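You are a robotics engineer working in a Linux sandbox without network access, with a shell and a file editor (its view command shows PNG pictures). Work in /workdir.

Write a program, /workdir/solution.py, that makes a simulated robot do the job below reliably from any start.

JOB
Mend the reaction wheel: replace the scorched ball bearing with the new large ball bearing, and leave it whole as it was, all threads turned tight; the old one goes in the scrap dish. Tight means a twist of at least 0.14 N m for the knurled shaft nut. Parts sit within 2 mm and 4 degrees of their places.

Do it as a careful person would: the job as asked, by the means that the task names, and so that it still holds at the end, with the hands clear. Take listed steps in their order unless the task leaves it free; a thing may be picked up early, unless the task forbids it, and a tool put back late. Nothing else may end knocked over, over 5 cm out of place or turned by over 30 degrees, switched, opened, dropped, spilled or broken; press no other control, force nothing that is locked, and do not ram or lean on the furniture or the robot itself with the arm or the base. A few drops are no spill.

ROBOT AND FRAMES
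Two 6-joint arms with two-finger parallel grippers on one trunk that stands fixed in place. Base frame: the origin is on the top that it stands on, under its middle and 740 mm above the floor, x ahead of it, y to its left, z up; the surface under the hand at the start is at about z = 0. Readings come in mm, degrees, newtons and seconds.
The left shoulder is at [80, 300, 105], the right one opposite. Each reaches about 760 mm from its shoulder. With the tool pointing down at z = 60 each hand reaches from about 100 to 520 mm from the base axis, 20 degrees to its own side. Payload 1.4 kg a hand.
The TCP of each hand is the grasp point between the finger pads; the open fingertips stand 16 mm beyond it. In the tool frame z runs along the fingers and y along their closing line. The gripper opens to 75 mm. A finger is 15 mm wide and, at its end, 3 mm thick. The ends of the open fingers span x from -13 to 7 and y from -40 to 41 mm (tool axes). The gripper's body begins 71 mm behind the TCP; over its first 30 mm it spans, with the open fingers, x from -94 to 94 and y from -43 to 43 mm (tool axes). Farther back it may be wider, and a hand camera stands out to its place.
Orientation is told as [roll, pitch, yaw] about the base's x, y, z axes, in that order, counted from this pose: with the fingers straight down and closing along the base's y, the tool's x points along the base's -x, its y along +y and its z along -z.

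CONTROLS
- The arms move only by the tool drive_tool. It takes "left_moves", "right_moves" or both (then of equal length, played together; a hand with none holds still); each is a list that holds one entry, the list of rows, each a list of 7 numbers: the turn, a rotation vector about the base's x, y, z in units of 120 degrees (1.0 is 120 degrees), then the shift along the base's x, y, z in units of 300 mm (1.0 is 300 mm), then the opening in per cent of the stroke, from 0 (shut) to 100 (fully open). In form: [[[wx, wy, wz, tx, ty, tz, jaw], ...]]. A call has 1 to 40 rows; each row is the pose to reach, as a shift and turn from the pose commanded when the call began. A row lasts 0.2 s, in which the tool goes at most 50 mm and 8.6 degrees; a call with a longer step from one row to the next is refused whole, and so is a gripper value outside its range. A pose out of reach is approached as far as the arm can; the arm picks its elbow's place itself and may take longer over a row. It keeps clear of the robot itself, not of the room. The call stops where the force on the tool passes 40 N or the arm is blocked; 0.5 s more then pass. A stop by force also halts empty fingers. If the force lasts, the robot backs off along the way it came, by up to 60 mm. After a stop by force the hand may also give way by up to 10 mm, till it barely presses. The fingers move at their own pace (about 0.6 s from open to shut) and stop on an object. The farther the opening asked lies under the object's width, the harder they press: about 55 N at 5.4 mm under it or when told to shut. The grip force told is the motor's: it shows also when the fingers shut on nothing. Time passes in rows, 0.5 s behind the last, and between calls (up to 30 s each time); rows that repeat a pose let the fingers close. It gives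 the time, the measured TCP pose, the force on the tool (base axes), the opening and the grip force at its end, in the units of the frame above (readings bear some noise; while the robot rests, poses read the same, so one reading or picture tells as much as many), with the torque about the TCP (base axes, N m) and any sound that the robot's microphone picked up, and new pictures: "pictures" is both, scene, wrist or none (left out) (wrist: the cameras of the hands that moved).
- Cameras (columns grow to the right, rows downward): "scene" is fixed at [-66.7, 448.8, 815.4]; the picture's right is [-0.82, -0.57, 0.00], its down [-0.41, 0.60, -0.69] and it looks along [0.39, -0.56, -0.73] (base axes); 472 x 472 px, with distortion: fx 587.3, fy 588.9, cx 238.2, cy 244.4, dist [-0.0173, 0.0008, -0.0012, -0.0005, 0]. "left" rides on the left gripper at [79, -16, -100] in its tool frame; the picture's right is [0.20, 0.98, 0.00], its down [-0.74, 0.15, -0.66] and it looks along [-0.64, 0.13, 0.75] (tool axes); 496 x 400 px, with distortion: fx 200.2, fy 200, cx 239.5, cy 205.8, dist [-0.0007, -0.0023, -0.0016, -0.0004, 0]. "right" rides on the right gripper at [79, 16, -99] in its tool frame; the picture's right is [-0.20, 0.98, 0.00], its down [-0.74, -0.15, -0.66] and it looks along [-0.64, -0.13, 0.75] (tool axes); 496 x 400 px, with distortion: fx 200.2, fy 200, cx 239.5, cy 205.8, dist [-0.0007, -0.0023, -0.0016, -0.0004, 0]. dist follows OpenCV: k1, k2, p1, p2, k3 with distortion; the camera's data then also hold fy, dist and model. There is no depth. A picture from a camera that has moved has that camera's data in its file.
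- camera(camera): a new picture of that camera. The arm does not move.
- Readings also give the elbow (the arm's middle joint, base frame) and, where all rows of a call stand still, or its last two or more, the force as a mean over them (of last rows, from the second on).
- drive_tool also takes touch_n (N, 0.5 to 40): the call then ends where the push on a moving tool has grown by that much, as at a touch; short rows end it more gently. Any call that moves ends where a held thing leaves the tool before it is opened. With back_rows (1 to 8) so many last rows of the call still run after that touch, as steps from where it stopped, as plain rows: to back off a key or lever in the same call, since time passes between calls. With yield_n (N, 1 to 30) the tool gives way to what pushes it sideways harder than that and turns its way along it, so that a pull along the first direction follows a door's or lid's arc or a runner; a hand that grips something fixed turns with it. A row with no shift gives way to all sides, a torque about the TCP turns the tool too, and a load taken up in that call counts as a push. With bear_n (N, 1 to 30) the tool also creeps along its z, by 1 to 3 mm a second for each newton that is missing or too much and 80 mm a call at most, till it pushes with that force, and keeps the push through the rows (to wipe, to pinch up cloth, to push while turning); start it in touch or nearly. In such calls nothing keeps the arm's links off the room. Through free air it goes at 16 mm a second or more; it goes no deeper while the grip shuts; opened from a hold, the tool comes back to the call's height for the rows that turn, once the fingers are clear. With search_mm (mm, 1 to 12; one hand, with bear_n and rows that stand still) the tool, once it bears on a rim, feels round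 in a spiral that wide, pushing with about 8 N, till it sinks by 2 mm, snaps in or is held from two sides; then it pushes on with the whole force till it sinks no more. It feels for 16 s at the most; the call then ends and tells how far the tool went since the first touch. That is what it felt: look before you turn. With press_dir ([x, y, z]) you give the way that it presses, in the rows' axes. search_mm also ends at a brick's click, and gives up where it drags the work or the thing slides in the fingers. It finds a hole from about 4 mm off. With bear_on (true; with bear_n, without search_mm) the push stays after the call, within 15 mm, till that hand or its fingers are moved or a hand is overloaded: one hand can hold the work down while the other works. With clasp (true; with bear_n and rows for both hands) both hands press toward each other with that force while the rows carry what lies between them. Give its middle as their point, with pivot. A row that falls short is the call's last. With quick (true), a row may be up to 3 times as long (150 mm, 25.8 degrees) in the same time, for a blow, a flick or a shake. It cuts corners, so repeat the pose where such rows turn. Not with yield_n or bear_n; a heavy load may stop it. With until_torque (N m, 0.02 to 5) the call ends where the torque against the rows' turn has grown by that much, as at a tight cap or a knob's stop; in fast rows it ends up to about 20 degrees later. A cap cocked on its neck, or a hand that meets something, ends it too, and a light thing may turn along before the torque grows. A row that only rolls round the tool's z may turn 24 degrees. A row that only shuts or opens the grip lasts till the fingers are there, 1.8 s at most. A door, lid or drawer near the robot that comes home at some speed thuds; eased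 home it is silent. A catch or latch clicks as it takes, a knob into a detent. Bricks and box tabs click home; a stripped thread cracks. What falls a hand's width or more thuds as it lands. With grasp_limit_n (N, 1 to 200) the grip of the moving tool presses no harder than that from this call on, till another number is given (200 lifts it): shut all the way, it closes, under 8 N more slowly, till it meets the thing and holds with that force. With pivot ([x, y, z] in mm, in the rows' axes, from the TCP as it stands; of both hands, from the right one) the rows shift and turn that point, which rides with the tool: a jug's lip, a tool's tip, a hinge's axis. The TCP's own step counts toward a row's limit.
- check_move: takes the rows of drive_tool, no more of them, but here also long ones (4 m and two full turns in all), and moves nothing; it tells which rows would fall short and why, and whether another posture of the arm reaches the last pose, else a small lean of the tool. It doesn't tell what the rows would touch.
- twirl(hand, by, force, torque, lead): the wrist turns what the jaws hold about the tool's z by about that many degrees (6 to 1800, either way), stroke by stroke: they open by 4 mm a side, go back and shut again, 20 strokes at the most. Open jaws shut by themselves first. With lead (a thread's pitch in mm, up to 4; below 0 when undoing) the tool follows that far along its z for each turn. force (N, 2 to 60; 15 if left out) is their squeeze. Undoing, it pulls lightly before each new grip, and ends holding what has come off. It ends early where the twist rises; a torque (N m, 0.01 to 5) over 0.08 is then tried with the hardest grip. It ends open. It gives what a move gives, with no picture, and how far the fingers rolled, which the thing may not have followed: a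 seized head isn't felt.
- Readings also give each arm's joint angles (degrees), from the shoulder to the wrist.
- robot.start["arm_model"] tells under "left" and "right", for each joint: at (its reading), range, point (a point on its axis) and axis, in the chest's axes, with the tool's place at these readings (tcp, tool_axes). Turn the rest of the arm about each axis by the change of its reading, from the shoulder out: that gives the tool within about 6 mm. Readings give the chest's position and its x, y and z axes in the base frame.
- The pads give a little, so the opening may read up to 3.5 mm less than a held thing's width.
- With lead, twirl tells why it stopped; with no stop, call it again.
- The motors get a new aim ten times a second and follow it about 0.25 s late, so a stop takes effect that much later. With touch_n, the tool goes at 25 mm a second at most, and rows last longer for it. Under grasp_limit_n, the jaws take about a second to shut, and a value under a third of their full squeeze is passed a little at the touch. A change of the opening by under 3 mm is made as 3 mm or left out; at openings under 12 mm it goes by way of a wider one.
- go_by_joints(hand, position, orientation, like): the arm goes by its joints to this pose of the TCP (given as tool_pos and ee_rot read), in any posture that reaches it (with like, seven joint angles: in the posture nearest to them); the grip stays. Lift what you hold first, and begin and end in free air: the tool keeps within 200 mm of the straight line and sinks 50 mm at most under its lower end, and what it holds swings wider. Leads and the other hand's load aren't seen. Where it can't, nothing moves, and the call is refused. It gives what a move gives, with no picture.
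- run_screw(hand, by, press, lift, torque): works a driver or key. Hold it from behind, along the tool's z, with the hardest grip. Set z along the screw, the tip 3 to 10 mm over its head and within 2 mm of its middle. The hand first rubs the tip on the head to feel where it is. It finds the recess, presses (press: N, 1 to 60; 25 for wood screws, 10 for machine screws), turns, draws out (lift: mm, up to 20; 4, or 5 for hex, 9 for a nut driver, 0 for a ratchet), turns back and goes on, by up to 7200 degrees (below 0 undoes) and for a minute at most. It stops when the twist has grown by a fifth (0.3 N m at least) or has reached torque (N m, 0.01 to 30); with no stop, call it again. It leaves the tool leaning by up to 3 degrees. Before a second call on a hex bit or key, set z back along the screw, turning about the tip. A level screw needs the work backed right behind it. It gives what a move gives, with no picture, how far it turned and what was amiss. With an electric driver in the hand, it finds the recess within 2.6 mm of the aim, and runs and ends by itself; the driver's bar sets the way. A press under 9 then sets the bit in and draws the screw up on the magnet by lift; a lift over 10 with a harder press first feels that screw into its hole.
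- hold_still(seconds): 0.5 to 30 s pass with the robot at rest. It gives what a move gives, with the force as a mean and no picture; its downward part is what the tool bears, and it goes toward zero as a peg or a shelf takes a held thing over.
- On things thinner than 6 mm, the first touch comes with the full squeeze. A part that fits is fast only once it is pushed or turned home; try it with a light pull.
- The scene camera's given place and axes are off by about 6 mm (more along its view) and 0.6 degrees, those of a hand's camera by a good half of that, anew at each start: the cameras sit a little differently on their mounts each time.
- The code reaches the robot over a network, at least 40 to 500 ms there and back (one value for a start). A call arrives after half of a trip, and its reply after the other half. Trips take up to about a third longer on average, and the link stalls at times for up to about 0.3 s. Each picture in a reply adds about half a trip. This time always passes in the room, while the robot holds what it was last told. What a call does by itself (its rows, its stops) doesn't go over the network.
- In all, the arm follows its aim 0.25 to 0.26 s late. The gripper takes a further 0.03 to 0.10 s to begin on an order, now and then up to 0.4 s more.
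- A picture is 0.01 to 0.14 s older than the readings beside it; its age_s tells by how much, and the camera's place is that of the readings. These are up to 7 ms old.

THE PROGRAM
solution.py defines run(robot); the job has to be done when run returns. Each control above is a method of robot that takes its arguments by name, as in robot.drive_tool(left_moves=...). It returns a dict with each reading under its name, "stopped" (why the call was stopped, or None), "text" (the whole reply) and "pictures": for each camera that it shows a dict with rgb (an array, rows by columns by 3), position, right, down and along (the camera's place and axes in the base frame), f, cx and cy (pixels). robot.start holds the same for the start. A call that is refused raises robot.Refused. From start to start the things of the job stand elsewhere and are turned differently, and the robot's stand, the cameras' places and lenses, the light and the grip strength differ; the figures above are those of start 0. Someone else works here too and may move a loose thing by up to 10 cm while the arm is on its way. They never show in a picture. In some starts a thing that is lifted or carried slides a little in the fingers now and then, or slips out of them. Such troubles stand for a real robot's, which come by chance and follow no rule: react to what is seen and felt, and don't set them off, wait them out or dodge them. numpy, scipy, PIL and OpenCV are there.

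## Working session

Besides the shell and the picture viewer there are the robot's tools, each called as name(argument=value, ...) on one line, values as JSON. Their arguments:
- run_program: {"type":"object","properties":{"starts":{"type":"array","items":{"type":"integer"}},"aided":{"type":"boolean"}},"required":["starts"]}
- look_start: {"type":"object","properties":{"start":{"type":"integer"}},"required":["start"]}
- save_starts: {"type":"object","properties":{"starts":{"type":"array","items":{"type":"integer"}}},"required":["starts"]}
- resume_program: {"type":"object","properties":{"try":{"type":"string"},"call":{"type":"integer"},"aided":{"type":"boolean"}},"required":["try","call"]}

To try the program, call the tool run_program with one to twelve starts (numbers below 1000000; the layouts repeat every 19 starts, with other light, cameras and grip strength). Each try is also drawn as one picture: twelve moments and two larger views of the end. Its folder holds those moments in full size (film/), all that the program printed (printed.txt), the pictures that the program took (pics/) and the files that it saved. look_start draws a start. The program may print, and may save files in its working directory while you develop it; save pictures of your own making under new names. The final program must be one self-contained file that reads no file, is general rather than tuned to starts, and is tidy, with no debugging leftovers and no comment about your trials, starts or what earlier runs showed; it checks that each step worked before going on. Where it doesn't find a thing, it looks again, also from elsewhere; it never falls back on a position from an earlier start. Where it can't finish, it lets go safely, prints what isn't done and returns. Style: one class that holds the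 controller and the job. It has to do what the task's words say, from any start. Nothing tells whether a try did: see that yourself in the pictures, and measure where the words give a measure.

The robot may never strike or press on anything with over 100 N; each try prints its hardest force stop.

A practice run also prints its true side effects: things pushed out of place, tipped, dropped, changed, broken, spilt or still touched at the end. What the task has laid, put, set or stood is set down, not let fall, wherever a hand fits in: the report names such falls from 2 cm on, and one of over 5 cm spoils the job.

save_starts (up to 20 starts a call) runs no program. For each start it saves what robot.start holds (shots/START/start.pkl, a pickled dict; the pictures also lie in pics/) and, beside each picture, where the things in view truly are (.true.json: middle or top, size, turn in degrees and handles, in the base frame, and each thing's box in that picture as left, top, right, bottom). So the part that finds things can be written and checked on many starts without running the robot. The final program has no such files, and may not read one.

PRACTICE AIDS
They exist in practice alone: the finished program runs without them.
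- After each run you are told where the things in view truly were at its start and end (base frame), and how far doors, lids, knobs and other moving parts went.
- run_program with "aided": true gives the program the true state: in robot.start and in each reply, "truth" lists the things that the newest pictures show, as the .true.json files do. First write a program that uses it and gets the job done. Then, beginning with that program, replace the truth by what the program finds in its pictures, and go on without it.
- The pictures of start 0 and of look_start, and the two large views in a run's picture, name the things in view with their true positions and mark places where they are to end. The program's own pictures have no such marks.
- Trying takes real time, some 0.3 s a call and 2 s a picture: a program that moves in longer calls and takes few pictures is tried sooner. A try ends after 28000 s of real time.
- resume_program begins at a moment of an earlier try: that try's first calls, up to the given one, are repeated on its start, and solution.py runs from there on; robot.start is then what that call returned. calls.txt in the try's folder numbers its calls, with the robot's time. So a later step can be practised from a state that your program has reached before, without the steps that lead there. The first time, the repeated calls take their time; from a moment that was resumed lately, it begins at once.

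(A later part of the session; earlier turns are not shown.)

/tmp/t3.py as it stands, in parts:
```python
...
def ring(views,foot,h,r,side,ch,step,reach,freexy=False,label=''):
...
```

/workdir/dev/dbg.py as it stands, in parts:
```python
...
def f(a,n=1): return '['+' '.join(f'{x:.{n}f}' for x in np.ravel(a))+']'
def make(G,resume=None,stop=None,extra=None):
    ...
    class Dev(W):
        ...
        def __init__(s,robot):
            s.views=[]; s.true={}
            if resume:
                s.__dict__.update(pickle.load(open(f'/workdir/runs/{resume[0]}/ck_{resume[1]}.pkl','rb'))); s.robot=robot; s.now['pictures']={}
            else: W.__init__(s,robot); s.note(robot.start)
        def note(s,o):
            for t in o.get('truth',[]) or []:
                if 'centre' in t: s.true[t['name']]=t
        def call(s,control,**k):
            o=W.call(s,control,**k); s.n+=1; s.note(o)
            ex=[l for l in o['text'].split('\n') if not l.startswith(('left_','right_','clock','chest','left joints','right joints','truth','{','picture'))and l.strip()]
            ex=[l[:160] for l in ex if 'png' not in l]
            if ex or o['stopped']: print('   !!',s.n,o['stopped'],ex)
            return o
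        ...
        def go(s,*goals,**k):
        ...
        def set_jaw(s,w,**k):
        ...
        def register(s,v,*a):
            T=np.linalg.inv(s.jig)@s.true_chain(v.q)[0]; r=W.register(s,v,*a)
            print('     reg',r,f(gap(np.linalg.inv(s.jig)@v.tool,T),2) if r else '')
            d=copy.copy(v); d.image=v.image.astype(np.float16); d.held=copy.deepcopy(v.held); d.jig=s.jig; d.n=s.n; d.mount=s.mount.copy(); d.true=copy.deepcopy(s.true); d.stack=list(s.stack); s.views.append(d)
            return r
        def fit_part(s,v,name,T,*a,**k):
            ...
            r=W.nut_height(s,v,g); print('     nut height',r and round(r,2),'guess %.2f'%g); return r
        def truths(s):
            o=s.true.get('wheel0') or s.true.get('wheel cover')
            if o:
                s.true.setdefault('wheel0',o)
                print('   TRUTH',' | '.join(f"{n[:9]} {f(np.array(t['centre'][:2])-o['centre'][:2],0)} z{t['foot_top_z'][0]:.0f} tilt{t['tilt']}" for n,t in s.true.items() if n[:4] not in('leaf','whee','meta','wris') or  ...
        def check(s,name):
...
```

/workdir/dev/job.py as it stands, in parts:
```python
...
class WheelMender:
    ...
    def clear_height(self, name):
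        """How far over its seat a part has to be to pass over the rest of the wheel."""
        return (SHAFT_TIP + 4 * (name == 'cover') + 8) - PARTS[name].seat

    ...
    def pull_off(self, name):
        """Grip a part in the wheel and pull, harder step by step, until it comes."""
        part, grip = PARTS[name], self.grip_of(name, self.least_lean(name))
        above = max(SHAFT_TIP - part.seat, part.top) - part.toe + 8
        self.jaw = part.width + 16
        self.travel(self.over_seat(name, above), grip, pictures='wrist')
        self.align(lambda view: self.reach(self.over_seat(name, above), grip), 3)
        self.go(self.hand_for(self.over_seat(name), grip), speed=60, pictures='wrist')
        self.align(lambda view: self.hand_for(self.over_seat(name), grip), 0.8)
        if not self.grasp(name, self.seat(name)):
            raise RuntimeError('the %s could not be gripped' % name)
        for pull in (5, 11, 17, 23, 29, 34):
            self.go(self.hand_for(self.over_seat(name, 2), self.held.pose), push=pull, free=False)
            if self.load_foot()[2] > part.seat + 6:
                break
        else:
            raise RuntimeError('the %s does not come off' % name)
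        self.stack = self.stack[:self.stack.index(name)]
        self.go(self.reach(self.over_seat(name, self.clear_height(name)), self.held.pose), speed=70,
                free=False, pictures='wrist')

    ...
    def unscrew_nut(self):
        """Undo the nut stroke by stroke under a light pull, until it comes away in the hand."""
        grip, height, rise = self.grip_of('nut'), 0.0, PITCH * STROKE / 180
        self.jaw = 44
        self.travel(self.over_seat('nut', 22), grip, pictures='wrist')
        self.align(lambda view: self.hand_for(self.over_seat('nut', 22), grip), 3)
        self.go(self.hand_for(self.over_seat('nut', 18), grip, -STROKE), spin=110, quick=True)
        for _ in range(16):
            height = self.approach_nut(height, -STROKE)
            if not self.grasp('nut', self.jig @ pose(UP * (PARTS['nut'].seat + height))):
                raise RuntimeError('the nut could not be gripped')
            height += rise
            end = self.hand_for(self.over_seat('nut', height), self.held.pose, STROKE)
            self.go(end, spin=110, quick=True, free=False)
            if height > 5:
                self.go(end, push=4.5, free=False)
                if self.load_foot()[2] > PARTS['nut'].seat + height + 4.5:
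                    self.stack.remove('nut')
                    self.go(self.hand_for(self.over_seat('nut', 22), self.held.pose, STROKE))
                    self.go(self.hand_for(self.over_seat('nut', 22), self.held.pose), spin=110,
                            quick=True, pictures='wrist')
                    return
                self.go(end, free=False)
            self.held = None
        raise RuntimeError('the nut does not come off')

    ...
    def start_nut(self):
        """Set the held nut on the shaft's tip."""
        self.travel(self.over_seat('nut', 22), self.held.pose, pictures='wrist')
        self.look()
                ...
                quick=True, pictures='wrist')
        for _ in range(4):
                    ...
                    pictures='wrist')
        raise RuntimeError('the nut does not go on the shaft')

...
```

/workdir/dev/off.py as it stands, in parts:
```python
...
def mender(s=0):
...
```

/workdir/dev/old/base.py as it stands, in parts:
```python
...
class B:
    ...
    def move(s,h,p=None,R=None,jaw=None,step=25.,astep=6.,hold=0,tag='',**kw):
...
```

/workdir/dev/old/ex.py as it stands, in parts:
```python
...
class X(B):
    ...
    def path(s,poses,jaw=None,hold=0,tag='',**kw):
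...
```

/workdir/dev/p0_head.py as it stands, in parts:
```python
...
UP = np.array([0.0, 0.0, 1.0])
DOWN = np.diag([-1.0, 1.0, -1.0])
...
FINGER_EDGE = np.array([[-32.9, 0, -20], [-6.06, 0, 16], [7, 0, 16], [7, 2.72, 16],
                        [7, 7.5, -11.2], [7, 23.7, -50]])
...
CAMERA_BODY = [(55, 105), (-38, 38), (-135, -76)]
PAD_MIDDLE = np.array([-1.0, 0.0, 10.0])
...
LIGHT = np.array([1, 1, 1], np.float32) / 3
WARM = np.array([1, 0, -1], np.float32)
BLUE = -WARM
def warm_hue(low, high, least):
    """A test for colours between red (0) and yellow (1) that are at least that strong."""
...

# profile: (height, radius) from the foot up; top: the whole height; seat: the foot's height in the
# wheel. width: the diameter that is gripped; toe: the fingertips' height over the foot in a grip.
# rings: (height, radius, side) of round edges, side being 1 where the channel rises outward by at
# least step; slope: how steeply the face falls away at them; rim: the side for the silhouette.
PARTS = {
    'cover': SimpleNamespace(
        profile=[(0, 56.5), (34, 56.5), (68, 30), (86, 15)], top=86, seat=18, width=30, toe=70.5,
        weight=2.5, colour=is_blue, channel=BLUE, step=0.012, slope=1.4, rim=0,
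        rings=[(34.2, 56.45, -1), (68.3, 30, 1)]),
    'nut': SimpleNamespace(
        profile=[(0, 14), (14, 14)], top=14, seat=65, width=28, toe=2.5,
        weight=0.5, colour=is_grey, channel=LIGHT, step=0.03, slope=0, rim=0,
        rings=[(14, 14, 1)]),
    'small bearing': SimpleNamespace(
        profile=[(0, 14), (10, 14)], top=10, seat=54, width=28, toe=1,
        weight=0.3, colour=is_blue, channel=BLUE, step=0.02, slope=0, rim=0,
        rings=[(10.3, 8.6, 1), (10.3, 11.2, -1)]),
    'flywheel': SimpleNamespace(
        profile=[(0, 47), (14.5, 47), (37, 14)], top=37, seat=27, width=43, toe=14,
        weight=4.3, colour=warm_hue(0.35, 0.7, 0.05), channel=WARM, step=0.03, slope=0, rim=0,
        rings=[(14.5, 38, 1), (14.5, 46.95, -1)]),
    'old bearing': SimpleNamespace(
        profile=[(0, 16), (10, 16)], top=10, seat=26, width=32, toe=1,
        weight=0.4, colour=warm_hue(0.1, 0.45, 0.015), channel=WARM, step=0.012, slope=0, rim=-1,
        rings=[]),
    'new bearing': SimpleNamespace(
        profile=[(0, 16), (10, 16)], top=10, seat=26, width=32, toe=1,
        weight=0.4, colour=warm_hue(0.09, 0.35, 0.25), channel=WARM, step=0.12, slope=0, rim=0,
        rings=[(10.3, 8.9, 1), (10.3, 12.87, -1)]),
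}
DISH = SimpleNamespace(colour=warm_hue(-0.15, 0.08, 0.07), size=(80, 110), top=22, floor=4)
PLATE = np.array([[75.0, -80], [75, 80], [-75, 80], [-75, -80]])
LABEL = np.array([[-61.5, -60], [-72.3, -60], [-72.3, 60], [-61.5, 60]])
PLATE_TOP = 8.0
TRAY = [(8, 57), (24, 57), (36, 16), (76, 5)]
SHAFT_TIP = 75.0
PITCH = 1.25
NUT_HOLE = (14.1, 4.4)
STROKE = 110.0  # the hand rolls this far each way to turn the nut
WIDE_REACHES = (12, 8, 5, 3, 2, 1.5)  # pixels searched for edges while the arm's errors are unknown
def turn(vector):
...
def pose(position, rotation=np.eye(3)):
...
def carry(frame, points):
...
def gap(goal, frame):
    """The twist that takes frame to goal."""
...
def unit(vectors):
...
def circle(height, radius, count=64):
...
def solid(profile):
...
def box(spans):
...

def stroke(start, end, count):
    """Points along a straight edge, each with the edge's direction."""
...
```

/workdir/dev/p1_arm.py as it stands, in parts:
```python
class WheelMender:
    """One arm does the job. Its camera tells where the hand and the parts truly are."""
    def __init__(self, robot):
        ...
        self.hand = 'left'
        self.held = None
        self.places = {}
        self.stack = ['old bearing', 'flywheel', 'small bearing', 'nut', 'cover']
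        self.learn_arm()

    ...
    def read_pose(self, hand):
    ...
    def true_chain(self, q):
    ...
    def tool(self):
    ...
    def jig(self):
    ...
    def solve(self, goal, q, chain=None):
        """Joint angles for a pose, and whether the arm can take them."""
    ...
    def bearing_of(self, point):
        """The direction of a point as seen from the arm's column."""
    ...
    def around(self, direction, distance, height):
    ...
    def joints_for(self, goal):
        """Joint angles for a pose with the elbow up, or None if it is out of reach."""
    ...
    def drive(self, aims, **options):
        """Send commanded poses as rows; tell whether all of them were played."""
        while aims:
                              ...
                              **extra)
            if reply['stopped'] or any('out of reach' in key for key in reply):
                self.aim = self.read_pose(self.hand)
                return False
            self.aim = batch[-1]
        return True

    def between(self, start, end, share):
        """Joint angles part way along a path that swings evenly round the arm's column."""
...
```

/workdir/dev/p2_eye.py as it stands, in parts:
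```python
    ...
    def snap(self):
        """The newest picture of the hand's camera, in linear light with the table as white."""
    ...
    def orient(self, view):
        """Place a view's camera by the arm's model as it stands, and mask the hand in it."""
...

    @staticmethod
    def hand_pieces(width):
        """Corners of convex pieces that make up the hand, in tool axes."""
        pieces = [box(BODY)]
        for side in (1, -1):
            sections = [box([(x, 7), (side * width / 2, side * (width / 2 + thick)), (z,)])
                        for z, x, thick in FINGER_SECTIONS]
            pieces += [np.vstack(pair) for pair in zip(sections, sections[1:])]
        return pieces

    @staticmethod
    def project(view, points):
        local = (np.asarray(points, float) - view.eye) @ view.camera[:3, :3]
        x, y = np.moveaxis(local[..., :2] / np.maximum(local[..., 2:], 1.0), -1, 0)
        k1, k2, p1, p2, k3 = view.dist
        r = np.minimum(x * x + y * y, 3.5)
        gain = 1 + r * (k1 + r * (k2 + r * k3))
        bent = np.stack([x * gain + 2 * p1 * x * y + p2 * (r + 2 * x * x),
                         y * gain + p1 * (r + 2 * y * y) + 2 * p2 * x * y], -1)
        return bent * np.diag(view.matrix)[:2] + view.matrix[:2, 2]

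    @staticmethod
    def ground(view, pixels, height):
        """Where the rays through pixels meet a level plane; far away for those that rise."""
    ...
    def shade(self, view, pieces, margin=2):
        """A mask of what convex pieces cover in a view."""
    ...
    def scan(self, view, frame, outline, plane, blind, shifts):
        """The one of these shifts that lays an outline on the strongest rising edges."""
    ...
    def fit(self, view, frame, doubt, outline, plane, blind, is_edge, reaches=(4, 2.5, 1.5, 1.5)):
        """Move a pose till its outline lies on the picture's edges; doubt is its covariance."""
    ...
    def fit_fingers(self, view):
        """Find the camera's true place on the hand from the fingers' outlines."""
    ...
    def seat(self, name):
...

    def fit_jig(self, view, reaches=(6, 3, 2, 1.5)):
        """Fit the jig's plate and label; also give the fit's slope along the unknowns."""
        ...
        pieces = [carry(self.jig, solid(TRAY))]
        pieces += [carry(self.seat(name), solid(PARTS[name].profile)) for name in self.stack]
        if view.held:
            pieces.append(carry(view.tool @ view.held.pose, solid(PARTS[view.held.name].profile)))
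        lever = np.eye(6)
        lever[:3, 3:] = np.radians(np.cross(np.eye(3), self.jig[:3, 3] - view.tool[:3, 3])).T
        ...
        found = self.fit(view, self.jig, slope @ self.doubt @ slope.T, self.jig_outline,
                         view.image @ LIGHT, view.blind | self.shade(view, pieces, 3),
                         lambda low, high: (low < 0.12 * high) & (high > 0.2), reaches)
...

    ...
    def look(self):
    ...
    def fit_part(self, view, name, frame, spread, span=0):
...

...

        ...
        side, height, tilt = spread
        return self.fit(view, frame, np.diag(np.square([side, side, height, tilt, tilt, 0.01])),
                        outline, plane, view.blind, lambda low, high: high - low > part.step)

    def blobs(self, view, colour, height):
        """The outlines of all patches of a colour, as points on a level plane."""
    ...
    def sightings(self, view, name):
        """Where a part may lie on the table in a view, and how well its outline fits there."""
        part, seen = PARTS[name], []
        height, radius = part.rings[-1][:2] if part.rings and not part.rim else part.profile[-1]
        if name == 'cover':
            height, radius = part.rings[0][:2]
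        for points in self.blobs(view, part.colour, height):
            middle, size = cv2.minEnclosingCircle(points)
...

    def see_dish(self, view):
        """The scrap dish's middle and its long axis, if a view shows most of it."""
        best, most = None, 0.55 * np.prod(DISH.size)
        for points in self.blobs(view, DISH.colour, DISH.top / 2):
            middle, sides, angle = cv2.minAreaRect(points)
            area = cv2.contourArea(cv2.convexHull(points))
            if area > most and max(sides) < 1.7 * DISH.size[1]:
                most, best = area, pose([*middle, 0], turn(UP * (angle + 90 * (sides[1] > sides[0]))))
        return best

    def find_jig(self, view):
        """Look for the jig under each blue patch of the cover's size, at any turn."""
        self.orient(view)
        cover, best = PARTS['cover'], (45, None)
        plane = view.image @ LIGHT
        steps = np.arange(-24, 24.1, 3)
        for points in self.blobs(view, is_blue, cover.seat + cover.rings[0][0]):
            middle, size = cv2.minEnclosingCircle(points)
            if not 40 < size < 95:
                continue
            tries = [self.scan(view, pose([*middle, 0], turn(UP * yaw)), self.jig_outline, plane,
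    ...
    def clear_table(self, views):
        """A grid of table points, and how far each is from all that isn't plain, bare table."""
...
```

View /tmp/a.png

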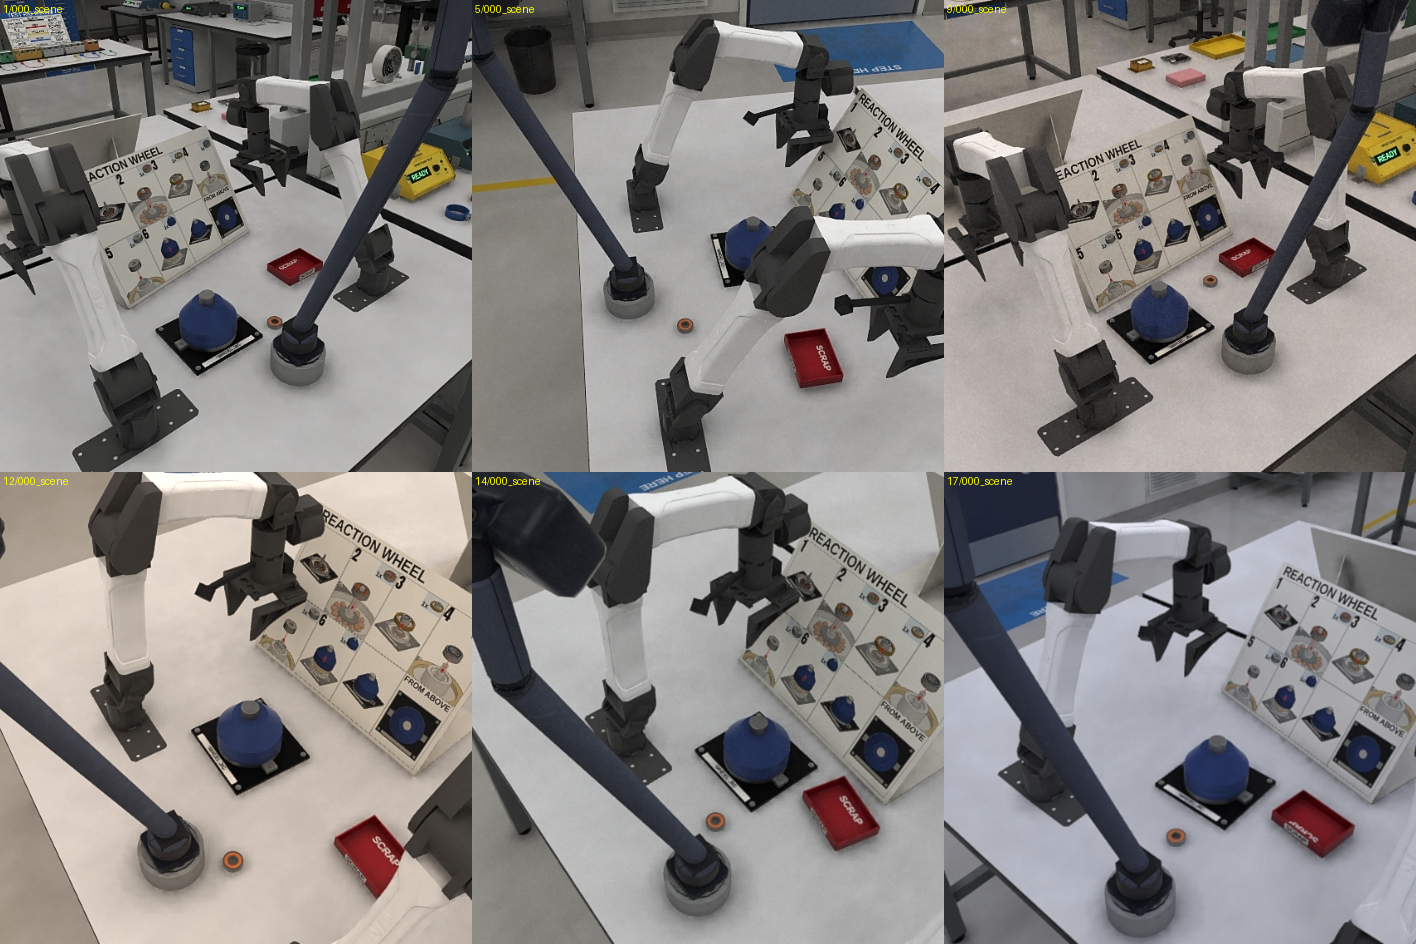

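```bash
cd /workdir; mkdir -p dev/bak1; cp dev/p[0-9]_*.py dev/bak1/; python3 - <<'E'
def sub(p,*pairs):
    s=open(p).read()
    for a,b in zip(pairs[::2],pairs[1::2]):
        assert s.count(a)==1,(p,a,s.count(a)); s=s.replace(a,b)
    open(p,'w').write(s)
s=open('dev/p0_head.py').read()
a=s.index('# profile: (height'); b=s.index('PLATE = np')
new='''# profile: (height, radius) from the foot up; top: the whole height; seat: the foot's height in the
# wheel; gates: heights over the seat at which it is centred on its way down; width: the diameter
# that is gripped; toe: the fingertips' height over the foot in a grip.
# rings: (height, radius, side) of round edges, side being 1 where the channel rises outward by at
# least step; slope: how steeply the face falls away at them; rim: the side for the silhouette.
PARTS = {
    'cover': SimpleNamespace(
        profile=[(0, 56.5), (34, 56.5), (68, 30), (86, 15)], top=86, seat=18, gates=(68, 10),
        width=30, toe=70.5, weight=2.0, colour=is_blue, channel=BLUE, step=0.012, slope=1.4, rim=0,
        rings=[(68.3, 30, 1), (34.2, 56.45, -1)]),
    'nut': SimpleNamespace(
        profile=[(0, 14), (14, 14)], top=14, seat=65, gates=(13.5,),
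        width=28, toe=2.5, weight=0.5, colour=is_grey, channel=LIGHT, step=0.02, slope=0, rim=0,
        rings=[(14, 4.4, 1), (14, 14, 1)]),
    'small bearing': SimpleNamespace(
        profile=[(0, 14), (10, 14)], top=10, seat=54, gates=(26, 12),
        width=28, toe=3, weight=0.3, colour=is_blue, channel=BLUE, step=0.02, slope=0, rim=0,
        rings=[(10.3, 8.6, 1), (10.3, 11.2, -1)]),
    'flywheel': SimpleNamespace(
        profile=[(0, 47), (14.5, 47), (37, 14)], top=37, seat=27, gates=(53,),
        width=43, toe=14, weight=3.7, colour=warm_hue(0.35, 0.7, 0.05), channel=WARM, step=0.03,
        slope=0, rim=0, rings=[(14.5, 38, 1), (14.5, 46.95, -1)]),
    'old bearing': SimpleNamespace(
        profile=[(0, 16), (10, 16)], top=10, seat=26, gates=(),
        width=32, toe=1, weight=0.4, colour=warm_hue(0.15, 0.45, 0.015), channel=WARM, step=0.012,
        slope=0, rim=-1, rings=[]),
    'new bearing': SimpleNamespace(
        profile=[(0, 16), (10, 16)], top=10, seat=26, gates=(54, 40),
        width=32, toe=1, weight=0.4, colour=warm_hue(0.09, 0.35, 0.25), channel=WARM, step=0.12,
        slope=0, rim=0, rings=[(10.3, 8.9, 1), (10.3, 12.87, -1)]),
}
DISH = SimpleNamespace(spans=[(-55, 55), (-40, 40), (0, 22)], top=22, floor=4,
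                       colour=warm_hue(-0.15, 0.08, 0.07))
'''
s=s[:a]+new+s[b:]
s=s.replace("NUT_HOLE = (14.1, 4.4)\n","")
s=s.replace("STROKE = 110.0","NUT_LOOSE = 7.0  # the nut's height over its seat where the thread begins\nSTROKE = 110.0")
s+=''
s=s.replace('''def stroke(start''','''def ring(height, radius, side):
    """Points round a level edge, each with the edge's direction."""
    points = circle(height, radius, int(20 + radius))
    return np.c_[points, side * unit(np.cross(UP, points))]


def silhouette(points, eye, side):
    """Points along the outline of a convex body as the eye sees it, each with its direction."""
    ahead = unit(points.mean(axis=0) - eye)
    right = unit(np.cross(ahead, [0.3, 0.2, 1.0]))
    local = (points - eye) @ np.c_[right, np.cross(ahead, right), ahead]
    flat = (local[:, :2] / local[:, 2:]).astype(np.float32)
    hull, edges = points[cv2.convexHull(flat, clockwise=True, returnPoints=False)[:, 0]], []
    for start, end in zip(hull, np.roll(hull, -1, axis=0)):
        count = int(np.linalg.norm(end - start) / 4) + 1
        shares = (np.arange(count)[:, None] + 0.5) / count
        edges.append(np.c_[start + shares * (end - start),
                           np.tile(side * unit(end - start), (count, 1))])
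    return np.vstack(edges)


def stroke(start''')
open('dev/p0_head.py','w').write(s)

sub('dev/p1_arm.py',
"""        self.stack = ['old bearing', 'flywheel', 'small bearing', 'nut', 'cover']
""","""        self.stack = dict.fromkeys(['old bearing', 'flywheel', 'small bearing', 'nut', 'cover'], 0.0)
""",
'''        """Send commanded poses as rows; tell whether all of them were played."""''',
'''        """Send commanded poses as rows; tell whether they ran out before a stop on torque."""''',
"""            if reply['stopped'] or any('out of reach' in key for key in reply):
                self.aim = self.read_pose(self.hand)
                return False
            self.aim = batch[-1]
        return True
""","""            trouble = reply['stopped'] or next((key for key in reply if 'out of reach' in key), None)
            self.aim = self.read_pose(self.hand) if trouble else batch[-1]
            if self.held and trouble:
                self.call('hold_still', seconds=0.5)
            if self.held and self.width < PARTS[self.held.name].width - 6:
                name, self.lost_at, self.held = self.held.name, self.load_foot(), None
                raise RuntimeError('the %s slipped out of the fingers' % name)
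            if trouble and 'until_torque' not in options:
                raise RuntimeError('a move was cut short: %s' % trouble)
            if trouble:
                return False
        return True
""",
"        self.held = None\n        self.places","        self.held = None\n        self.lost_at = None\n        self.places")

s=open('dev/p2_eye.py').read()
a=s.index("    @staticmethod\n    def part_outline"); b=s.index("    def fit_jig")
s=s[:a]+'''    @staticmethod
    def part_outline(name, eye):
        part, edges = PARTS[name], []
        for points in (ring(*edge) for edge in part.rings):
            normals = UP + part.slope * unit(points[:, :3] * [1, 1, 0])
            edges.append(points[((eye - points[:, :3]) * normals).sum(axis=1) > 0])
        if part.rim:
            edges.append(silhouette(solid(part.profile), eye, part.rim))
        return np.vstack(edges)

    def on_shaft(self, name, height=None):
        """A part's pose in the wheel: at a height over its seat, or where it is known to be."""
        return self.jig @ pose(UP * (PARTS[name].seat + (self.stack[name] if height is None
                                                          else height)))

    def behind_load(self, view):
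        """A mask of what the hand and its load hide."""
        if not view.held:
            return view.blind
        load = carry(view.tool @ view.held.pose, solid(PARTS[view.held.name].profile))
        return view.blind | self.shade(view, [load], 3)

'''+s[b:]
a=s.index("    def see_dish"); b=s.index("    def find_jig")
s=s[:a]+'''    def see_dish(self, view):
        """The scrap dish's pose as fitted in a view, or None."""
        def outline(eye):
            return silhouette(box(DISH.spans), eye, -1)

        plane, blind, fits = view.image @ WARM, self.behind_load(view), []
        steps = np.arange(-24, 24.1, 3)
        for points in self.blobs(view, DISH.colour, DISH.top / 2):
            middle, sides, _ = cv2.minAreaRect(points)
            if 50 < max(sides) < 220:
                rough = max((self.scan(view, pose([*middle, 0], turn(UP * yaw)), outline, plane,
                                       blind, box([steps, steps, [0]]))
                             for yaw in range(0, 180, 8)), key=lambda pair: pair[1])[0]
                fits.append(self.fit(view, rough, np.diag(np.square([6, 6, 2.5, 0.3, 0.3, 6])),
                                     outline, plane, blind, lambda low, high: high - low > 0.04,
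                                     (8, 4, 2.5, 1.5)))
        return max((found for found in fits if found.count >= 35 and found.share > 0.5),
                   key=lambda found: found.count, default=None)

'''+s[b:]
open('dev/p2_eye.py','w').write(s)
sub('dev/p2_eye.py',
"""        pieces += [carry(self.seat(name), solid(PARTS[name].profile)) for name in self.stack]
        if view.held:
            pieces.append(carry(view.tool @ view.held.pose, solid(PARTS[view.held.name].profile)))
""","""        pieces += [carry(self.on_shaft(name), solid(PARTS[name].profile)) for name in self.stack]
""",
"view.image @ LIGHT, view.blind | self.shade(view, pieces, 3),","view.image @ LIGHT, self.behind_load(view) | self.shade(view, pieces, 3),",
"""        height, radius = part.rings[-1][:2] if part.rings and not part.rim else part.profile[-1]
        if name == 'cover':
            height, radius = part.rings[0][:2]
""","""        height, radius = (part.rings or part.profile)[-1][:2]
""",
"cover.seat + cover.rings[0][0]","cover.seat + cover.rings[-1][0]",
"""        return self.fit(view, frame, np.diag(np.square([side, side, height, tilt, tilt, 0.01])),
                        outline, plane, view.blind, lambda low, high: high - low > part.step)
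""","""        found = self.fit(view, frame, np.diag(np.square([side, side, height, tilt, tilt, 0.01])),
                         outline, plane, view.blind, lambda low, high: high - low > part.step)
        found.good = found.count >= 14 and found.share > 0.35
        return found

    def nut_hole(self, view, frame):
        \"\"\"The middle of the dark hole in the nut's top, taken to be at that pose's height.\"\"\"
        edges, plane = ring(*PARTS['nut'].rings[0]), view.image @ LIGHT
        steps = np.arange(-4, 4.1, 0.5)
        frame = self.scan(view, frame, lambda eye: edges, plane, view.blind,
                          box([steps, steps, [0]]))[0]
        found = self.fit(view, frame, np.diag(np.square([2, 2] + [0.01] * 4)), lambda eye: edges,
                         plane, view.blind, lambda low, high: low < 0.7 * high, (2, 1.5))
        return carry(found.pose, UP * PARTS['nut'].top) if found.count >= 12 else None

    def nut_height(self, view, guess):
        \"\"\"The nut's height over its seat, or None if it is not seen on the shaft's axis.\"\"\"
        hole = self.nut_hole(view, self.on_shaft('nut', guess))
        if hole is None:
            return None
        ray, aside = hole - view.eye, (hole - self.jig[:3, 3])[:2]
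        back = aside @ ray[:2] / (ray[:2] @ ray[:2])
        return guess - back * ray[2] if np.linalg.norm(aside - back * ray[:2]) < 0.9 else None

    def shaft_height(self, view, name):
        \"\"\"How far over its seat a view shows a part on the shaft, or None if it isn't there.\"\"\"
        if name == 'nut':
            heights = [self.nut_height(view, guess) for guess in (2, 6)]
            return next((height for height in heights if height is not None), None)
        shifts = box([[0], [0], np.arange(-2, SHAFT_TIP - PARTS[name].seat, 0.8)])
        frame = self.scan(view, self.on_shaft(name, 0), lambda eye: self.part_outline(name, eye),
                          view.image @ PARTS[name].channel, view.blind, shifts)[0]
        found = self.fit_part(view, name, frame, (0.3, 2, 1.5))
        if not found.good:
            return None
        edge = carry(found.pose, circle(*PARTS[name].profile[0]))
        return edge[:, 2].max() - PARTS[name].seat
""")
E
cat > dev/p3_hand.py <<'E'

    # ---------------------------------------------------------------- reaching and carrying

    @staticmethod
    def grip_of(name, lean=0.0):
        """A part's pose in tool axes when it is gripped with the hand leaning outward."""
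        axes = turn([0, lean, 0]) @ DOWN
        toe = ((PAD_MIDDLE - FINGER_EDGE[1:3]) @ axes[:, 2]).max()
        return pose(PAD_MIDDLE - axes[:, 2] * (PARTS[name].toe + toe), axes)

    def hand_for(self, foot, grip, yaw=0.0, tip=0.0):
        """The hand's pose that stands a gripped part upright at foot, or tipped outward by tip."""
        direction = self.bearing_of(foot)
        axes = turn(UP * (direction + yaw)) @ DOWN
        axis = axes @ grip[:3, 2]
        axes = turn(unit(np.cross(axis, UP)) * np.degrees(np.arccos(min(axis[2], 1)))) @ axes
        axes = turn(turn(UP * direction) @ [0, -tip, 0]) @ axes
        return pose(foot - axes @ grip[:3, 3], axes)

    def reach(self, foot, grip, yaw=0.0):
        """Like hand_for, tipped outward no more than the arm needs to get there."""
        for tip in range(0, 46, 2):
            goal = self.hand_for(foot, grip, yaw, tip)
            if self.joints_for(goal) is not None:
                return goal
        raise RuntimeError('a place is out of reach')

    def yaw_of(self, grip):
        """How far the hand is rolled from facing away from the arm's column."""
        heading = turn(-UP * self.bearing_of(carry(self.tool, grip[:3, 3]))) @ self.tool[:3, 1]
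        return np.degrees(np.arctan2(-heading[0], heading[1]))

    def obstacles(self, skip=()):
        """Upright cylinders (x, y, radius, top) round all that the hand has to keep off."""
        mast = self.now['chest position'][:2]
        cylinders = [(*mast, 48, 85), (*mast, 28, 900), (*self.column, 62, 900),
                     (self.column[0], -self.column[1], 62, 900),
                     (*self.jig[:2, 3], 57, 24), (*self.jig[:2, 3], 7, SHAFT_TIP)]
        cylinders += [(*carry(self.jig, [*corner * 0.6, 0])[:2], 46, 20) for corner in PLATE]
        stands = {**self.places, **{name: self.on_shaft(name) for name in self.stack}}
        for name, frame in stands.items():
            if name == 'dish' and name not in skip:
                cylinders += [(*carry(frame, [x, y, 0])[:2], 25, DISH.top)
                              for x in (-35, 0, 35) for y in (-20, 20)]
            elif name not in skip:
                cylinders += [(*frame[:2, 3], radius, frame[2, 3] + height)
                              for height, radius in PARTS[name].profile[1:]]
        return np.array(cylinders)

    def clearance(self, goal, width, obstacles):
        """How far the hand and its load stay from the obstacles."""
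        pieces = self.hand_pieces(width) + [box(CAMERA_BODY)]
        points = [(piece[:, None] + share * (piece - piece[:, None])).reshape(-1, 3)
                  for piece in pieces for share in (0.25, 0.5)]
        if self.held:
            points.append(carry(self.held.pose, solid(PARTS[self.held.name].profile[:2])[::4]))
        points = carry(goal, np.vstack(points))
        aside = np.linalg.norm(points[:, None, :2] - obstacles[:, :2], axis=2) - obstacles[:, 2]
        return np.maximum(aside, points[:, 2:] - obstacles[:, 3]).min()

    def route(self, foot, grip, yaw=0.0):
        """Poses up, across and down to a part's place, as low as the things in between allow."""
        goal, obstacles = self.reach(foot, grip, yaw), self.obstacles()
        obstacles = obstacles[obstacles[:, 3] < 500]
        here = carry(self.tool, grip[:3, 3])
        if np.linalg.norm(here[:2] - foot[:2]) < 12:
            return [goal]
        base = max(grip[2, 3] - FINGER_EDGE[1, 2], 0) * (self.held is None)
        for level in np.arange(22, 150, 12) - base:
            rise = here[2] < level - 3
            start = self.reach(np.r_[here[:2], level], grip, self.yaw_of(grip)) if rise else self.tool
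            end = self.reach(np.r_[foot[:2], level], grip, yaw) if foot[2] < level else goal
            ends = (self.solve(start, self.q)[0], self.joints_for(end))
            if all(self.clearance(self.true_chain(self.between(*ends, share))[0],
                                  max(self.jaw, self.width), obstacles) > 9
                   for share in np.linspace(0.08, 0.92, 12)):
                break
        return [start] * int(rise) + [end] + [goal] * int(foot[2] < level)

    def travel(self, foot, grip, yaw=0.0):
        self.go(*self.route(foot, grip, yaw), pictures='wrist')

    def rise(self, height):
        """Go straight up, leaning outward where the arm needs that."""
        grip = self.held.pose if self.held else pose([0, 0, 0], self.tool[:3, :3].T)
        self.go(self.reach(carry(self.tool, grip[:3, 3]) + UP * height, grip, self.yaw_of(grip)),
                speed=100, free=False, pictures='wrist')

    def align(self, goal_in, side, height=None, tries=4):
        """Look and correct until the hand is at the pose that goal_in reads from the view."""
        for attempt in range(tries + 1):
            goal = goal_in(self.look())
            miss = gap(goal, self.tool)
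            worst = max(np.linalg.norm(miss[:2]) / side, abs(miss[2]) / (height or 1.2 * side),
                        np.linalg.norm(miss[3:5]) / max(side, 1.2))
            if worst < 1 + 0.2 * attempt or attempt == tries:
                return
            self.go(goal, pictures='wrist')

    def grasp(self, name, frame, squeeze=200):
        """Shut the fingers on a part that stands at frame."""
        self.set_jaw(0, grasp_limit_n=squeeze)
        if not -4 < self.width - PARTS[name].width < 1.5:
            raise RuntimeError('the %s could not be gripped' % name)
        self.held = SimpleNamespace(name=name, pose=np.linalg.inv(self.tool) @ frame)

    def release(self, spare=12):
        name, self.held = self.held.name, None
        self.set_jaw(PARTS[name].width + spare)

    def load_foot(self):
        return carry(self.tool, self.held.pose[:3, 3])

    def gauge(self, view, spread=(1.5, 1.5, 1.5)):
        """Measure how the held part sits in the fingers."""
        found = self.fit_part(view, self.held.name, view.tool @ self.held.pose, spread, 4)
        if found.good:
            self.held.pose = np.linalg.inv(view.tool) @ found.pose
E
cat > dev/p4_job.py <<'E'

    # ---------------------------------------------------------------- finding things

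    def stow_other_hand(self):
        """Swing the idle hand out to its own side, out of the way."""
        hand = 'right' if self.hand == 'left' else 'left'
        start, outward = self.read_pose(hand), -np.sign(self.column[1])
        goal = pose([210, outward * 470, 185], turn(UP * outward * 48) @ turn([0, -10, 0]) @ DOWN)
        twist = gap(goal, start)
        rows = [[*(twist[3:] * k / 1440), *(twist[:3] * k / 3600), 100.0] for k in range(1, 13)]
        self.call('drive_tool', **{hand + '_moves': [np.array(rows).tolist()]})

    def overlook(self, direction, distance=205):
        """A view of the table from high up."""
        axes = turn(UP * direction) @ turn([0, -12, 0]) @ DOWN
        self.go(pose(self.around(direction, distance, 200), axes), jaw=None if self.held else 75,
                pictures='wrist')
        return self.snap()

    def sweep(self, directions=(0, -28, 30, 55, 80)):
        return [self.overlook(-np.sign(self.column[1]) * direction) for direction in directions]

    def survey(self):
        """Calibrate the camera, then find the wheel, the dish, the new bearing and bare table."""
        views = [self.snap()]
        self.stow_other_hand()
        views += self.sweep()
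        fits = [self.fit_fingers(view) for view in views]
        most = max(count for _, count in fits)
        if most < 30:
            raise RuntimeError('the camera does not show the fingers')
        self.mount[:3, 3] -= np.median([shift for shift, count in fits if count > 0.8 * most], 0)
        tries = [self.find_jig(view) for view in views]
        best = int(np.argmax([count for count, _ in tries]))
        if tries[best][1] is None:
            raise RuntimeError('the wheel was not found')
        self.error[18:] = tries[best][1]
        for view in [views[best]] + views[:best] + views[best + 1:]:
            self.register(view, WIDE_REACHES)
        self.grid, self.room = self.clear_table([self.orient(view) for view in views])
        for name in ('dish', 'new bearing'):
            if not self.note(views, name):
                self.search(name)

    def note(self, views, name):
        """Take a thing's place from the fit that is best and that most other fits agree with."""
        if name == 'dish':
            seen = [found for found in map(self.see_dish, views) if found]
        else:
            seen = [found for view in views for found in self.sightings(view, name) if found.good]

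        def support(found):
            return found.count + sum(other.count for other in seen if np.linalg.norm(
                other.pose[:2, 3] - found.pose[:2, 3]) < 20)

        if seen:
            self.places[name] = max(seen, key=support).pose
        return bool(seen)

    def search(self, name):
        """Look for a thing from high up: toward where it was last, then all over the table."""
        last = self.places.pop(name)[:3, 3] if name in self.places else self.lost_at
        self.rise(max(170 - self.tool[2, 3], 0))
        stands = [(direction, distance) for distance in (205, 330)
                  for direction in -np.sign(self.column[1]) * np.array([70, 45, 20, -5, -30, -60])]
        if last is not None:
            inward = -np.sign(self.column[1])
            direction = inward * min(inward * self.bearing_of(last), 72)
            distance = np.clip(np.linalg.norm(last[:2] - self.column), 190, 340)
            stands = [(direction, distance), (direction - inward * 18, 205)] + stands
        for stand in stands:
            view = self.overlook(*stand)
            self.register(view)
            if self.note([view], name):
                return
        raise RuntimeError('the %s was not found' % name)

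    # ---------------------------------------------------------------- on the table

    def hold_for(self, name, foot):
        """The yaw and the grip that take a part off the table with room round the hand."""
        obstacles, width, options = self.obstacles([name]), PARTS[name].width + 20, []
        for lean in range(0, 37, 6):
            grip = self.grip_of(name, lean)
            for yaw in (0, 30, -30, 60, -60, 90, -90):
                goals = [self.hand_for(foot + UP * height, grip, yaw) for height in (0, 30)]
                if all(self.joints_for(goal) is not None for goal in goals):
                    room = min(self.clearance(goal, width, obstacles) for goal in goals)
                    options.append((lean + abs(yaw) / 10 + 3 * max(15 - room, 0), yaw, grip))
        if not options:
            raise RuntimeError('the %s is out of reach' % name)
        return min(options, key=lambda option: option[0])[1:]

    def fetch(self, name):
        """Pick a part up from the table."""
        part = PARTS[name]
        above, self.jaw = part.top - part.toe + 18, part.width + 20
        if name not in self.places:
            self.search(name)
        for _ in range(4):
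            foot = self.places[name][:3, 3] * [1, 1, 0]
            yaw, grip = self.hold_for(name, foot)
            self.jaw = part.width + 20
            self.travel(foot + UP * above, grip, yaw)
            if not self.note([self.look()], name):
                self.search(name)
            elif np.linalg.norm(self.places[name][:2, 3] - foot[:2]) < 12:
                break
        else:
            raise RuntimeError('the %s was not found from near by' % name)

        def goal_in(view):
            found = self.fit_part(view, name, self.places[name], (2, 1.5, 0.3), 4)
            if not found.good:
                raise RuntimeError('the %s is no longer under the hand' % name)
            self.places[name] = found.pose
            return self.hand_for(found.pose[:3, 3], grip, yaw)

        foot = self.places[name][:3, 3]
        self.go(*[self.hand_for(foot + UP * height, grip, yaw) for height in (above - 8, 0.5)],
                speed=70, pictures='wrist')
        self.align(goal_in, 1.3, 1.1)
        self.grasp(name, self.places[name])
        del self.places[name]
        self.rise(18)
        self.gauge(self.look())

    def parking_spot(self, name):
        """A bare place near the wheel where the hand can stand a part and take it up again."""
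        radius, wheel = PARTS[name].profile[0][1], self.jig[:3, 3]
        distance = np.linalg.norm(self.grid[:, :2] - self.column, axis=1)
        spare = self.room - radius - 22
        for other, frame in self.places.items():
            size = 70 if other == 'dish' else PARTS[other].profile[0][1]
            apart = 70 if 'cover' in (name, other) else 45
            spare = np.minimum(spare, np.linalg.norm(self.grid - frame[:3, 3], axis=1)
                               - radius - size - apart)
        cost = (np.linalg.norm(self.grid - wheel, axis=1) + 12 * np.maximum(-spare, 0)
                + 3 * np.maximum(np.abs(distance - 290) - 70, 0)
                + 1.5 * np.maximum(self.grid[:, 0] - wheel[0] - 20, 0)
                + 0.6 * np.maximum((wheel[1] - self.grid[:, 1]) * np.sign(self.column[1]) + 60, 0))
        obstacles = self.obstacles()
        for index in np.argsort(cost)[:400:3]:
            goal = self.hand_for(self.grid[index], self.held.pose)
            if (self.joints_for(goal) is not None
                    and self.clearance(goal, PARTS[name].width + 14, obstacles) > 8):
                return self.grid[index]
        raise RuntimeError('there is no room to put the %s down' % name)

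    def set_down(self):
        """Stand the held part on a bare place: lower it till the table bears it, and let go."""
        name = self.held.name
        part, spot = PARTS[name], self.parking_spot(name)
        self.travel(spot + UP * 16, self.held.pose)
        self.gauge(self.look())
        for depth in (0, 4, 8):
            self.go(self.reach(spot - UP * depth, self.held.pose), speed=30, free=False,
                    push=-part.weight - 1)
            if self.load_foot()[2] > -depth - 1:
                break
        self.places[name] = pose(self.load_foot() * [1, 1, 0])
        self.release()
        self.rise(part.top - part.toe + 14)

    def scrap(self, name):
        """Lay a part in the dish, and see it lying there."""
        self.take(name)
        grip = self.held.pose
        for _ in range(4):
            foot = self.places['dish'][:3, 3] * [1, 1, 0]
            self.travel(foot + UP * 50, grip)
            if not self.note([self.look()], 'dish'):
                self.search('dish')
            elif np.linalg.norm(self.places['dish'][:2, 3] - foot[:2]) < 25:
                break
        else:
            raise RuntimeError('the dish was not found from near by')
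        foot = carry(self.places['dish'], UP * DISH.floor)
        points = np.vstack([carry(grip, solid(PARTS[name].profile)),
                            *self.hand_pieces(self.width)[1:]])
        lift = foot[2] - carry(self.reach(foot, grip), points)[:, 2].min()
        self.go(*[self.reach(foot + UP * (lift + height), grip) for height in (28, 2)], speed=60)
        if self.load_foot()[2] > foot[2] + lift + 5:
            self.go(self.reach(foot + UP * lift, grip), speed=30, free=False)
        self.lost_at = self.load_foot()
        self.release(8)
        self.rise(40)
        view = self.look()
        self.note([view], 'dish')
        if not self.in_dish(view, name):
            raise RuntimeError('the %s is not seen in the dish' % name)

    def in_dish(self, view, name):
        for points in self.blobs(view, PARTS[name].colour, self.places['dish'][2, 3] + 10):
            middle, size = cv2.minEnclosingCircle(points)
            local = carry(np.linalg.inv(self.places['dish']), [*middle, 0])
            if 9 < size < 35 and np.all(np.abs(local[:2]) < np.max(DISH.spans[:2], axis=1) - 8):
                return True
        return False
E
cat > dev/p5_back.py <<'E'

    # ---------------------------------------------------------------- on the shaft

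    def over_seat(self, name, height=0.0):
        return self.on_shaft(name, height)[:3, 3]

    def load_height(self):
        return self.load_foot()[2] - PARTS[self.held.name].seat

    @staticmethod
    def clear_height(name):
        """How far over its seat a part has to be to pass over the rest of the wheel."""
        return SHAFT_TIP + (12 if name == 'cover' else 8) - PARTS[name].seat

    def shaft_grip(self, name):
        """The grip with the least lean in which the arm can lift a part clear of the wheel."""
        foot = self.over_seat(name, self.clear_height(name) + 10)
        for lean in range(0, 30, 2):
            if self.joints_for(self.hand_for(foot, self.grip_of(name, lean))) is not None:
                return self.grip_of(name, lean)
        raise RuntimeError('the wheel is out of reach')

    def above_shaft(self, name, grip):
        """Bring the open fingers over a part in the wheel, and look."""
        part = PARTS[name]
        self.jaw = part.width + 16
        height = max(SHAFT_TIP - part.seat, part.top + self.stack.get(name, 0)) - part.toe + 10
        self.travel(self.over_seat(name, height), grip)
        views = []

        def goal_in(view):
            views.append(view)
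            return self.reach(self.over_seat(name, height), grip)

        self.align(goal_in, 3.5)
        return views[-1]

    def grip_on_shaft(self, name):
        grip = self.shaft_grip(name)
        self.above_shaft(name, grip)

        def goal_in(view=None):
            return self.hand_for(self.on_shaft(name)[:3, 3], grip)

        self.go(goal_in(), speed=60, pictures='wrist')
        self.align(goal_in, 1.1)
        self.grasp(name, self.on_shaft(name))

    def slide(self, way, end):
        """Work the held part up (1) or down (-1) to a height, harder while it doesn't move."""
        name, height = self.held.name, self.load_height()
        force, step = 0.0, 14.0
        while force < 36 and way * (end - height) > 0:
            target = max(height + way * step, -1)
            self.go(self.hand_for(self.over_seat(name, target), self.held.pose), speed=45,
                    push=way * force - PARTS[name].weight * (way < 0 < force), free=False)
            before, height = height, self.load_height()
            self.stack[name] = max(height, 0)
            force, step = (force, 12) if way * (height - before) > 4 else (force + 6.4, 4)
        if force and way * (end - height) > 0:
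            self.go(self.hand_for(self.over_seat(name, height), self.held.pose), free=False)
        return way * (end - height) <= 0

    def pull_off(self, name):
        self.grip_on_shaft(name)
        if not self.slide(1, 38 if 'bearing' in name else 9):
            raise RuntimeError('the %s does not come off' % name)
        self.go(self.reach(self.over_seat(name, self.clear_height(name)), self.held.pose), speed=70,
                free=False)
        order = list(self.stack)
        self.stack = {other: self.stack[other] for other in order[:order.index(name)]}

    def take(self, name):
        """Get a part into the hand from wherever it is."""
        if self.held:
            return
        if name not in self.stack:
            self.fetch(name)
        elif name == 'nut':
            self.unscrew_nut()
        else:
            self.pull_off(name)

    def park(self, name):
        """Get a part out of the wheel and onto the table."""
        if self.held or name in self.stack:
            self.take(name)
            self.set_down()

    def press_on(self, name):
        """Put a part on the shaft and push it home, until it is seen there."""
        part = PARTS[name]
        if name in self.stack:
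            self.grip_on_shaft(name)
        else:
            self.take(name)
            self.travel(self.over_seat(name, self.clear_height(name)), self.held.pose)
            for gate in part.gates:
                def goal_in(view):
                    self.gauge(view, (0.8, 0.8, 0.8))
                    return self.reach(self.over_seat(name, gate), self.held.pose)

                if gate != part.gates[0]:
                    self.go(self.reach(self.over_seat(name, gate), self.held.pose), speed=50,
                            pictures='wrist')
                self.align(goal_in, 0.9 if gate == part.gates[-1] else 1.6, 2.5)
        self.slide(-1, -np.inf)
        self.release()
        height = self.shaft_height(self.above_shaft(name, self.shaft_grip(name)), name)
        if height is None or height > 1.4:
            raise RuntimeError('the %s is not home' % name)
        self.stack[name] = 0.0

    # ---------------------------------------------------------------- the nut

    def grip_nut(self, yaw, squeeze):
        """Open the fingers, roll them to yaw round the nut, measure its height and shut them."""
        grip, self.held = self.grip_of('nut'), None

        def goal_in(view=None):
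            height = view and self.nut_height(view, self.stack['nut'])
            if height is not None:
                self.stack['nut'] = height
            return self.hand_for(self.on_shaft('nut')[:3, 3] + UP * 0.5, grip, yaw)

        self.go(goal_in(), jaw=44, spin=110, quick=True, pictures='wrist')
        self.align(goal_in, 1.3, 1.2, 3)
        self.grasp('nut', self.on_shaft('nut'), squeeze)

    def roll_nut(self, height, yaw, spin=110, **options):
        goal = self.hand_for(self.over_seat('nut', height), self.held.pose, yaw)
        return self.go(goal, spin=spin, quick=True, free=False, **options)

    def unscrew_nut(self):
        """Undo the nut stroke by stroke, until a light pull takes it off."""
        self.above_shaft('nut', self.grip_of('nut'))
        for _ in range(18):
            self.grip_nut(-STROKE, 200)
            self.stack['nut'] += PITCH * STROKE / 180
            height = self.stack['nut']
            self.roll_nut(height, STROKE)
            if height > NUT_LOOSE - 0.7:
                self.roll_nut(height + 2, STROKE, push=4)
                if self.load_height() > height + 4.5:
                    self.roll_nut(22, STROKE)
                    del self.stack['nut']
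                    self.roll_nut(22, 0)
                    return
                self.roll_nut(height, STROKE)
        raise RuntimeError('the nut does not come off')

    def start_nut(self):
        """Set the held nut on the shaft's tip, trying until its hole slips over it."""
        nut = PARTS['nut']

        def centre(view, height):
            hole = self.nut_hole(view, pose(np.r_[self.load_foot()[:2], height]))
            if hole is not None:
                foot = hole - nut.top * (view.tool @ self.held.pose)[:3, 2]
                self.held.pose[:3, 3] = carry(np.linalg.inv(view.tool), foot)

        def goal_in(view):
            centre(view, self.load_foot()[2])
            return self.hand_for(self.over_seat('nut', nut.gates[0]), self.held.pose)

        self.travel(self.over_seat('nut', 18), self.held.pose)
        for _ in range(10):
            self.align(goal_in, 0.7, 1.8)
            self.roll_nut(NUT_LOOSE - 1, 0, speed=20, push=-2.5, pictures='wrist')
            view = self.look()
            height = self.nut_height(view, NUT_LOOSE)
            if (height is not None and height < NUT_LOOSE + 1.2
                    and self.load_foot()[2] < SHAFT_TIP):
                centre(view, nut.seat + height)
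                self.stack['nut'] = height
                return
            centre(view, SHAFT_TIP + 0.2)
            self.roll_nut(nut.gates[0] + 1, 0, pictures='wrist')
        raise RuntimeError('the nut does not go on the shaft')

    def screw_on(self, name):
        """Run the nut down until it has stopped the hand twice on its seat.

        The squeeze is light enough that the fingers slip before the thread is overloaded.
        """
        if name not in self.stack:
            self.take(name)
            self.start_nut()
        else:
            self.above_shaft(name, self.grip_of(name))
        lead, stops, squeeze = PITCH * STROKE / 180, 0, 35
        for _ in range(22):
            if not self.held:
                self.grip_nut(STROKE, squeeze)
            height = self.stack[name]
            self.stack[name] = max(height - lead, 0)
            if height > lead + 0.6:
                self.roll_nut(height - lead, -STROKE, push=-2.5 * (height > NUT_LOOSE - 1.2))
            elif self.roll_nut(self.stack[name], -STROKE, 35, until_torque=TIGHT):
                stops, squeeze = 0, squeeze + 8 * (height < 0.2)
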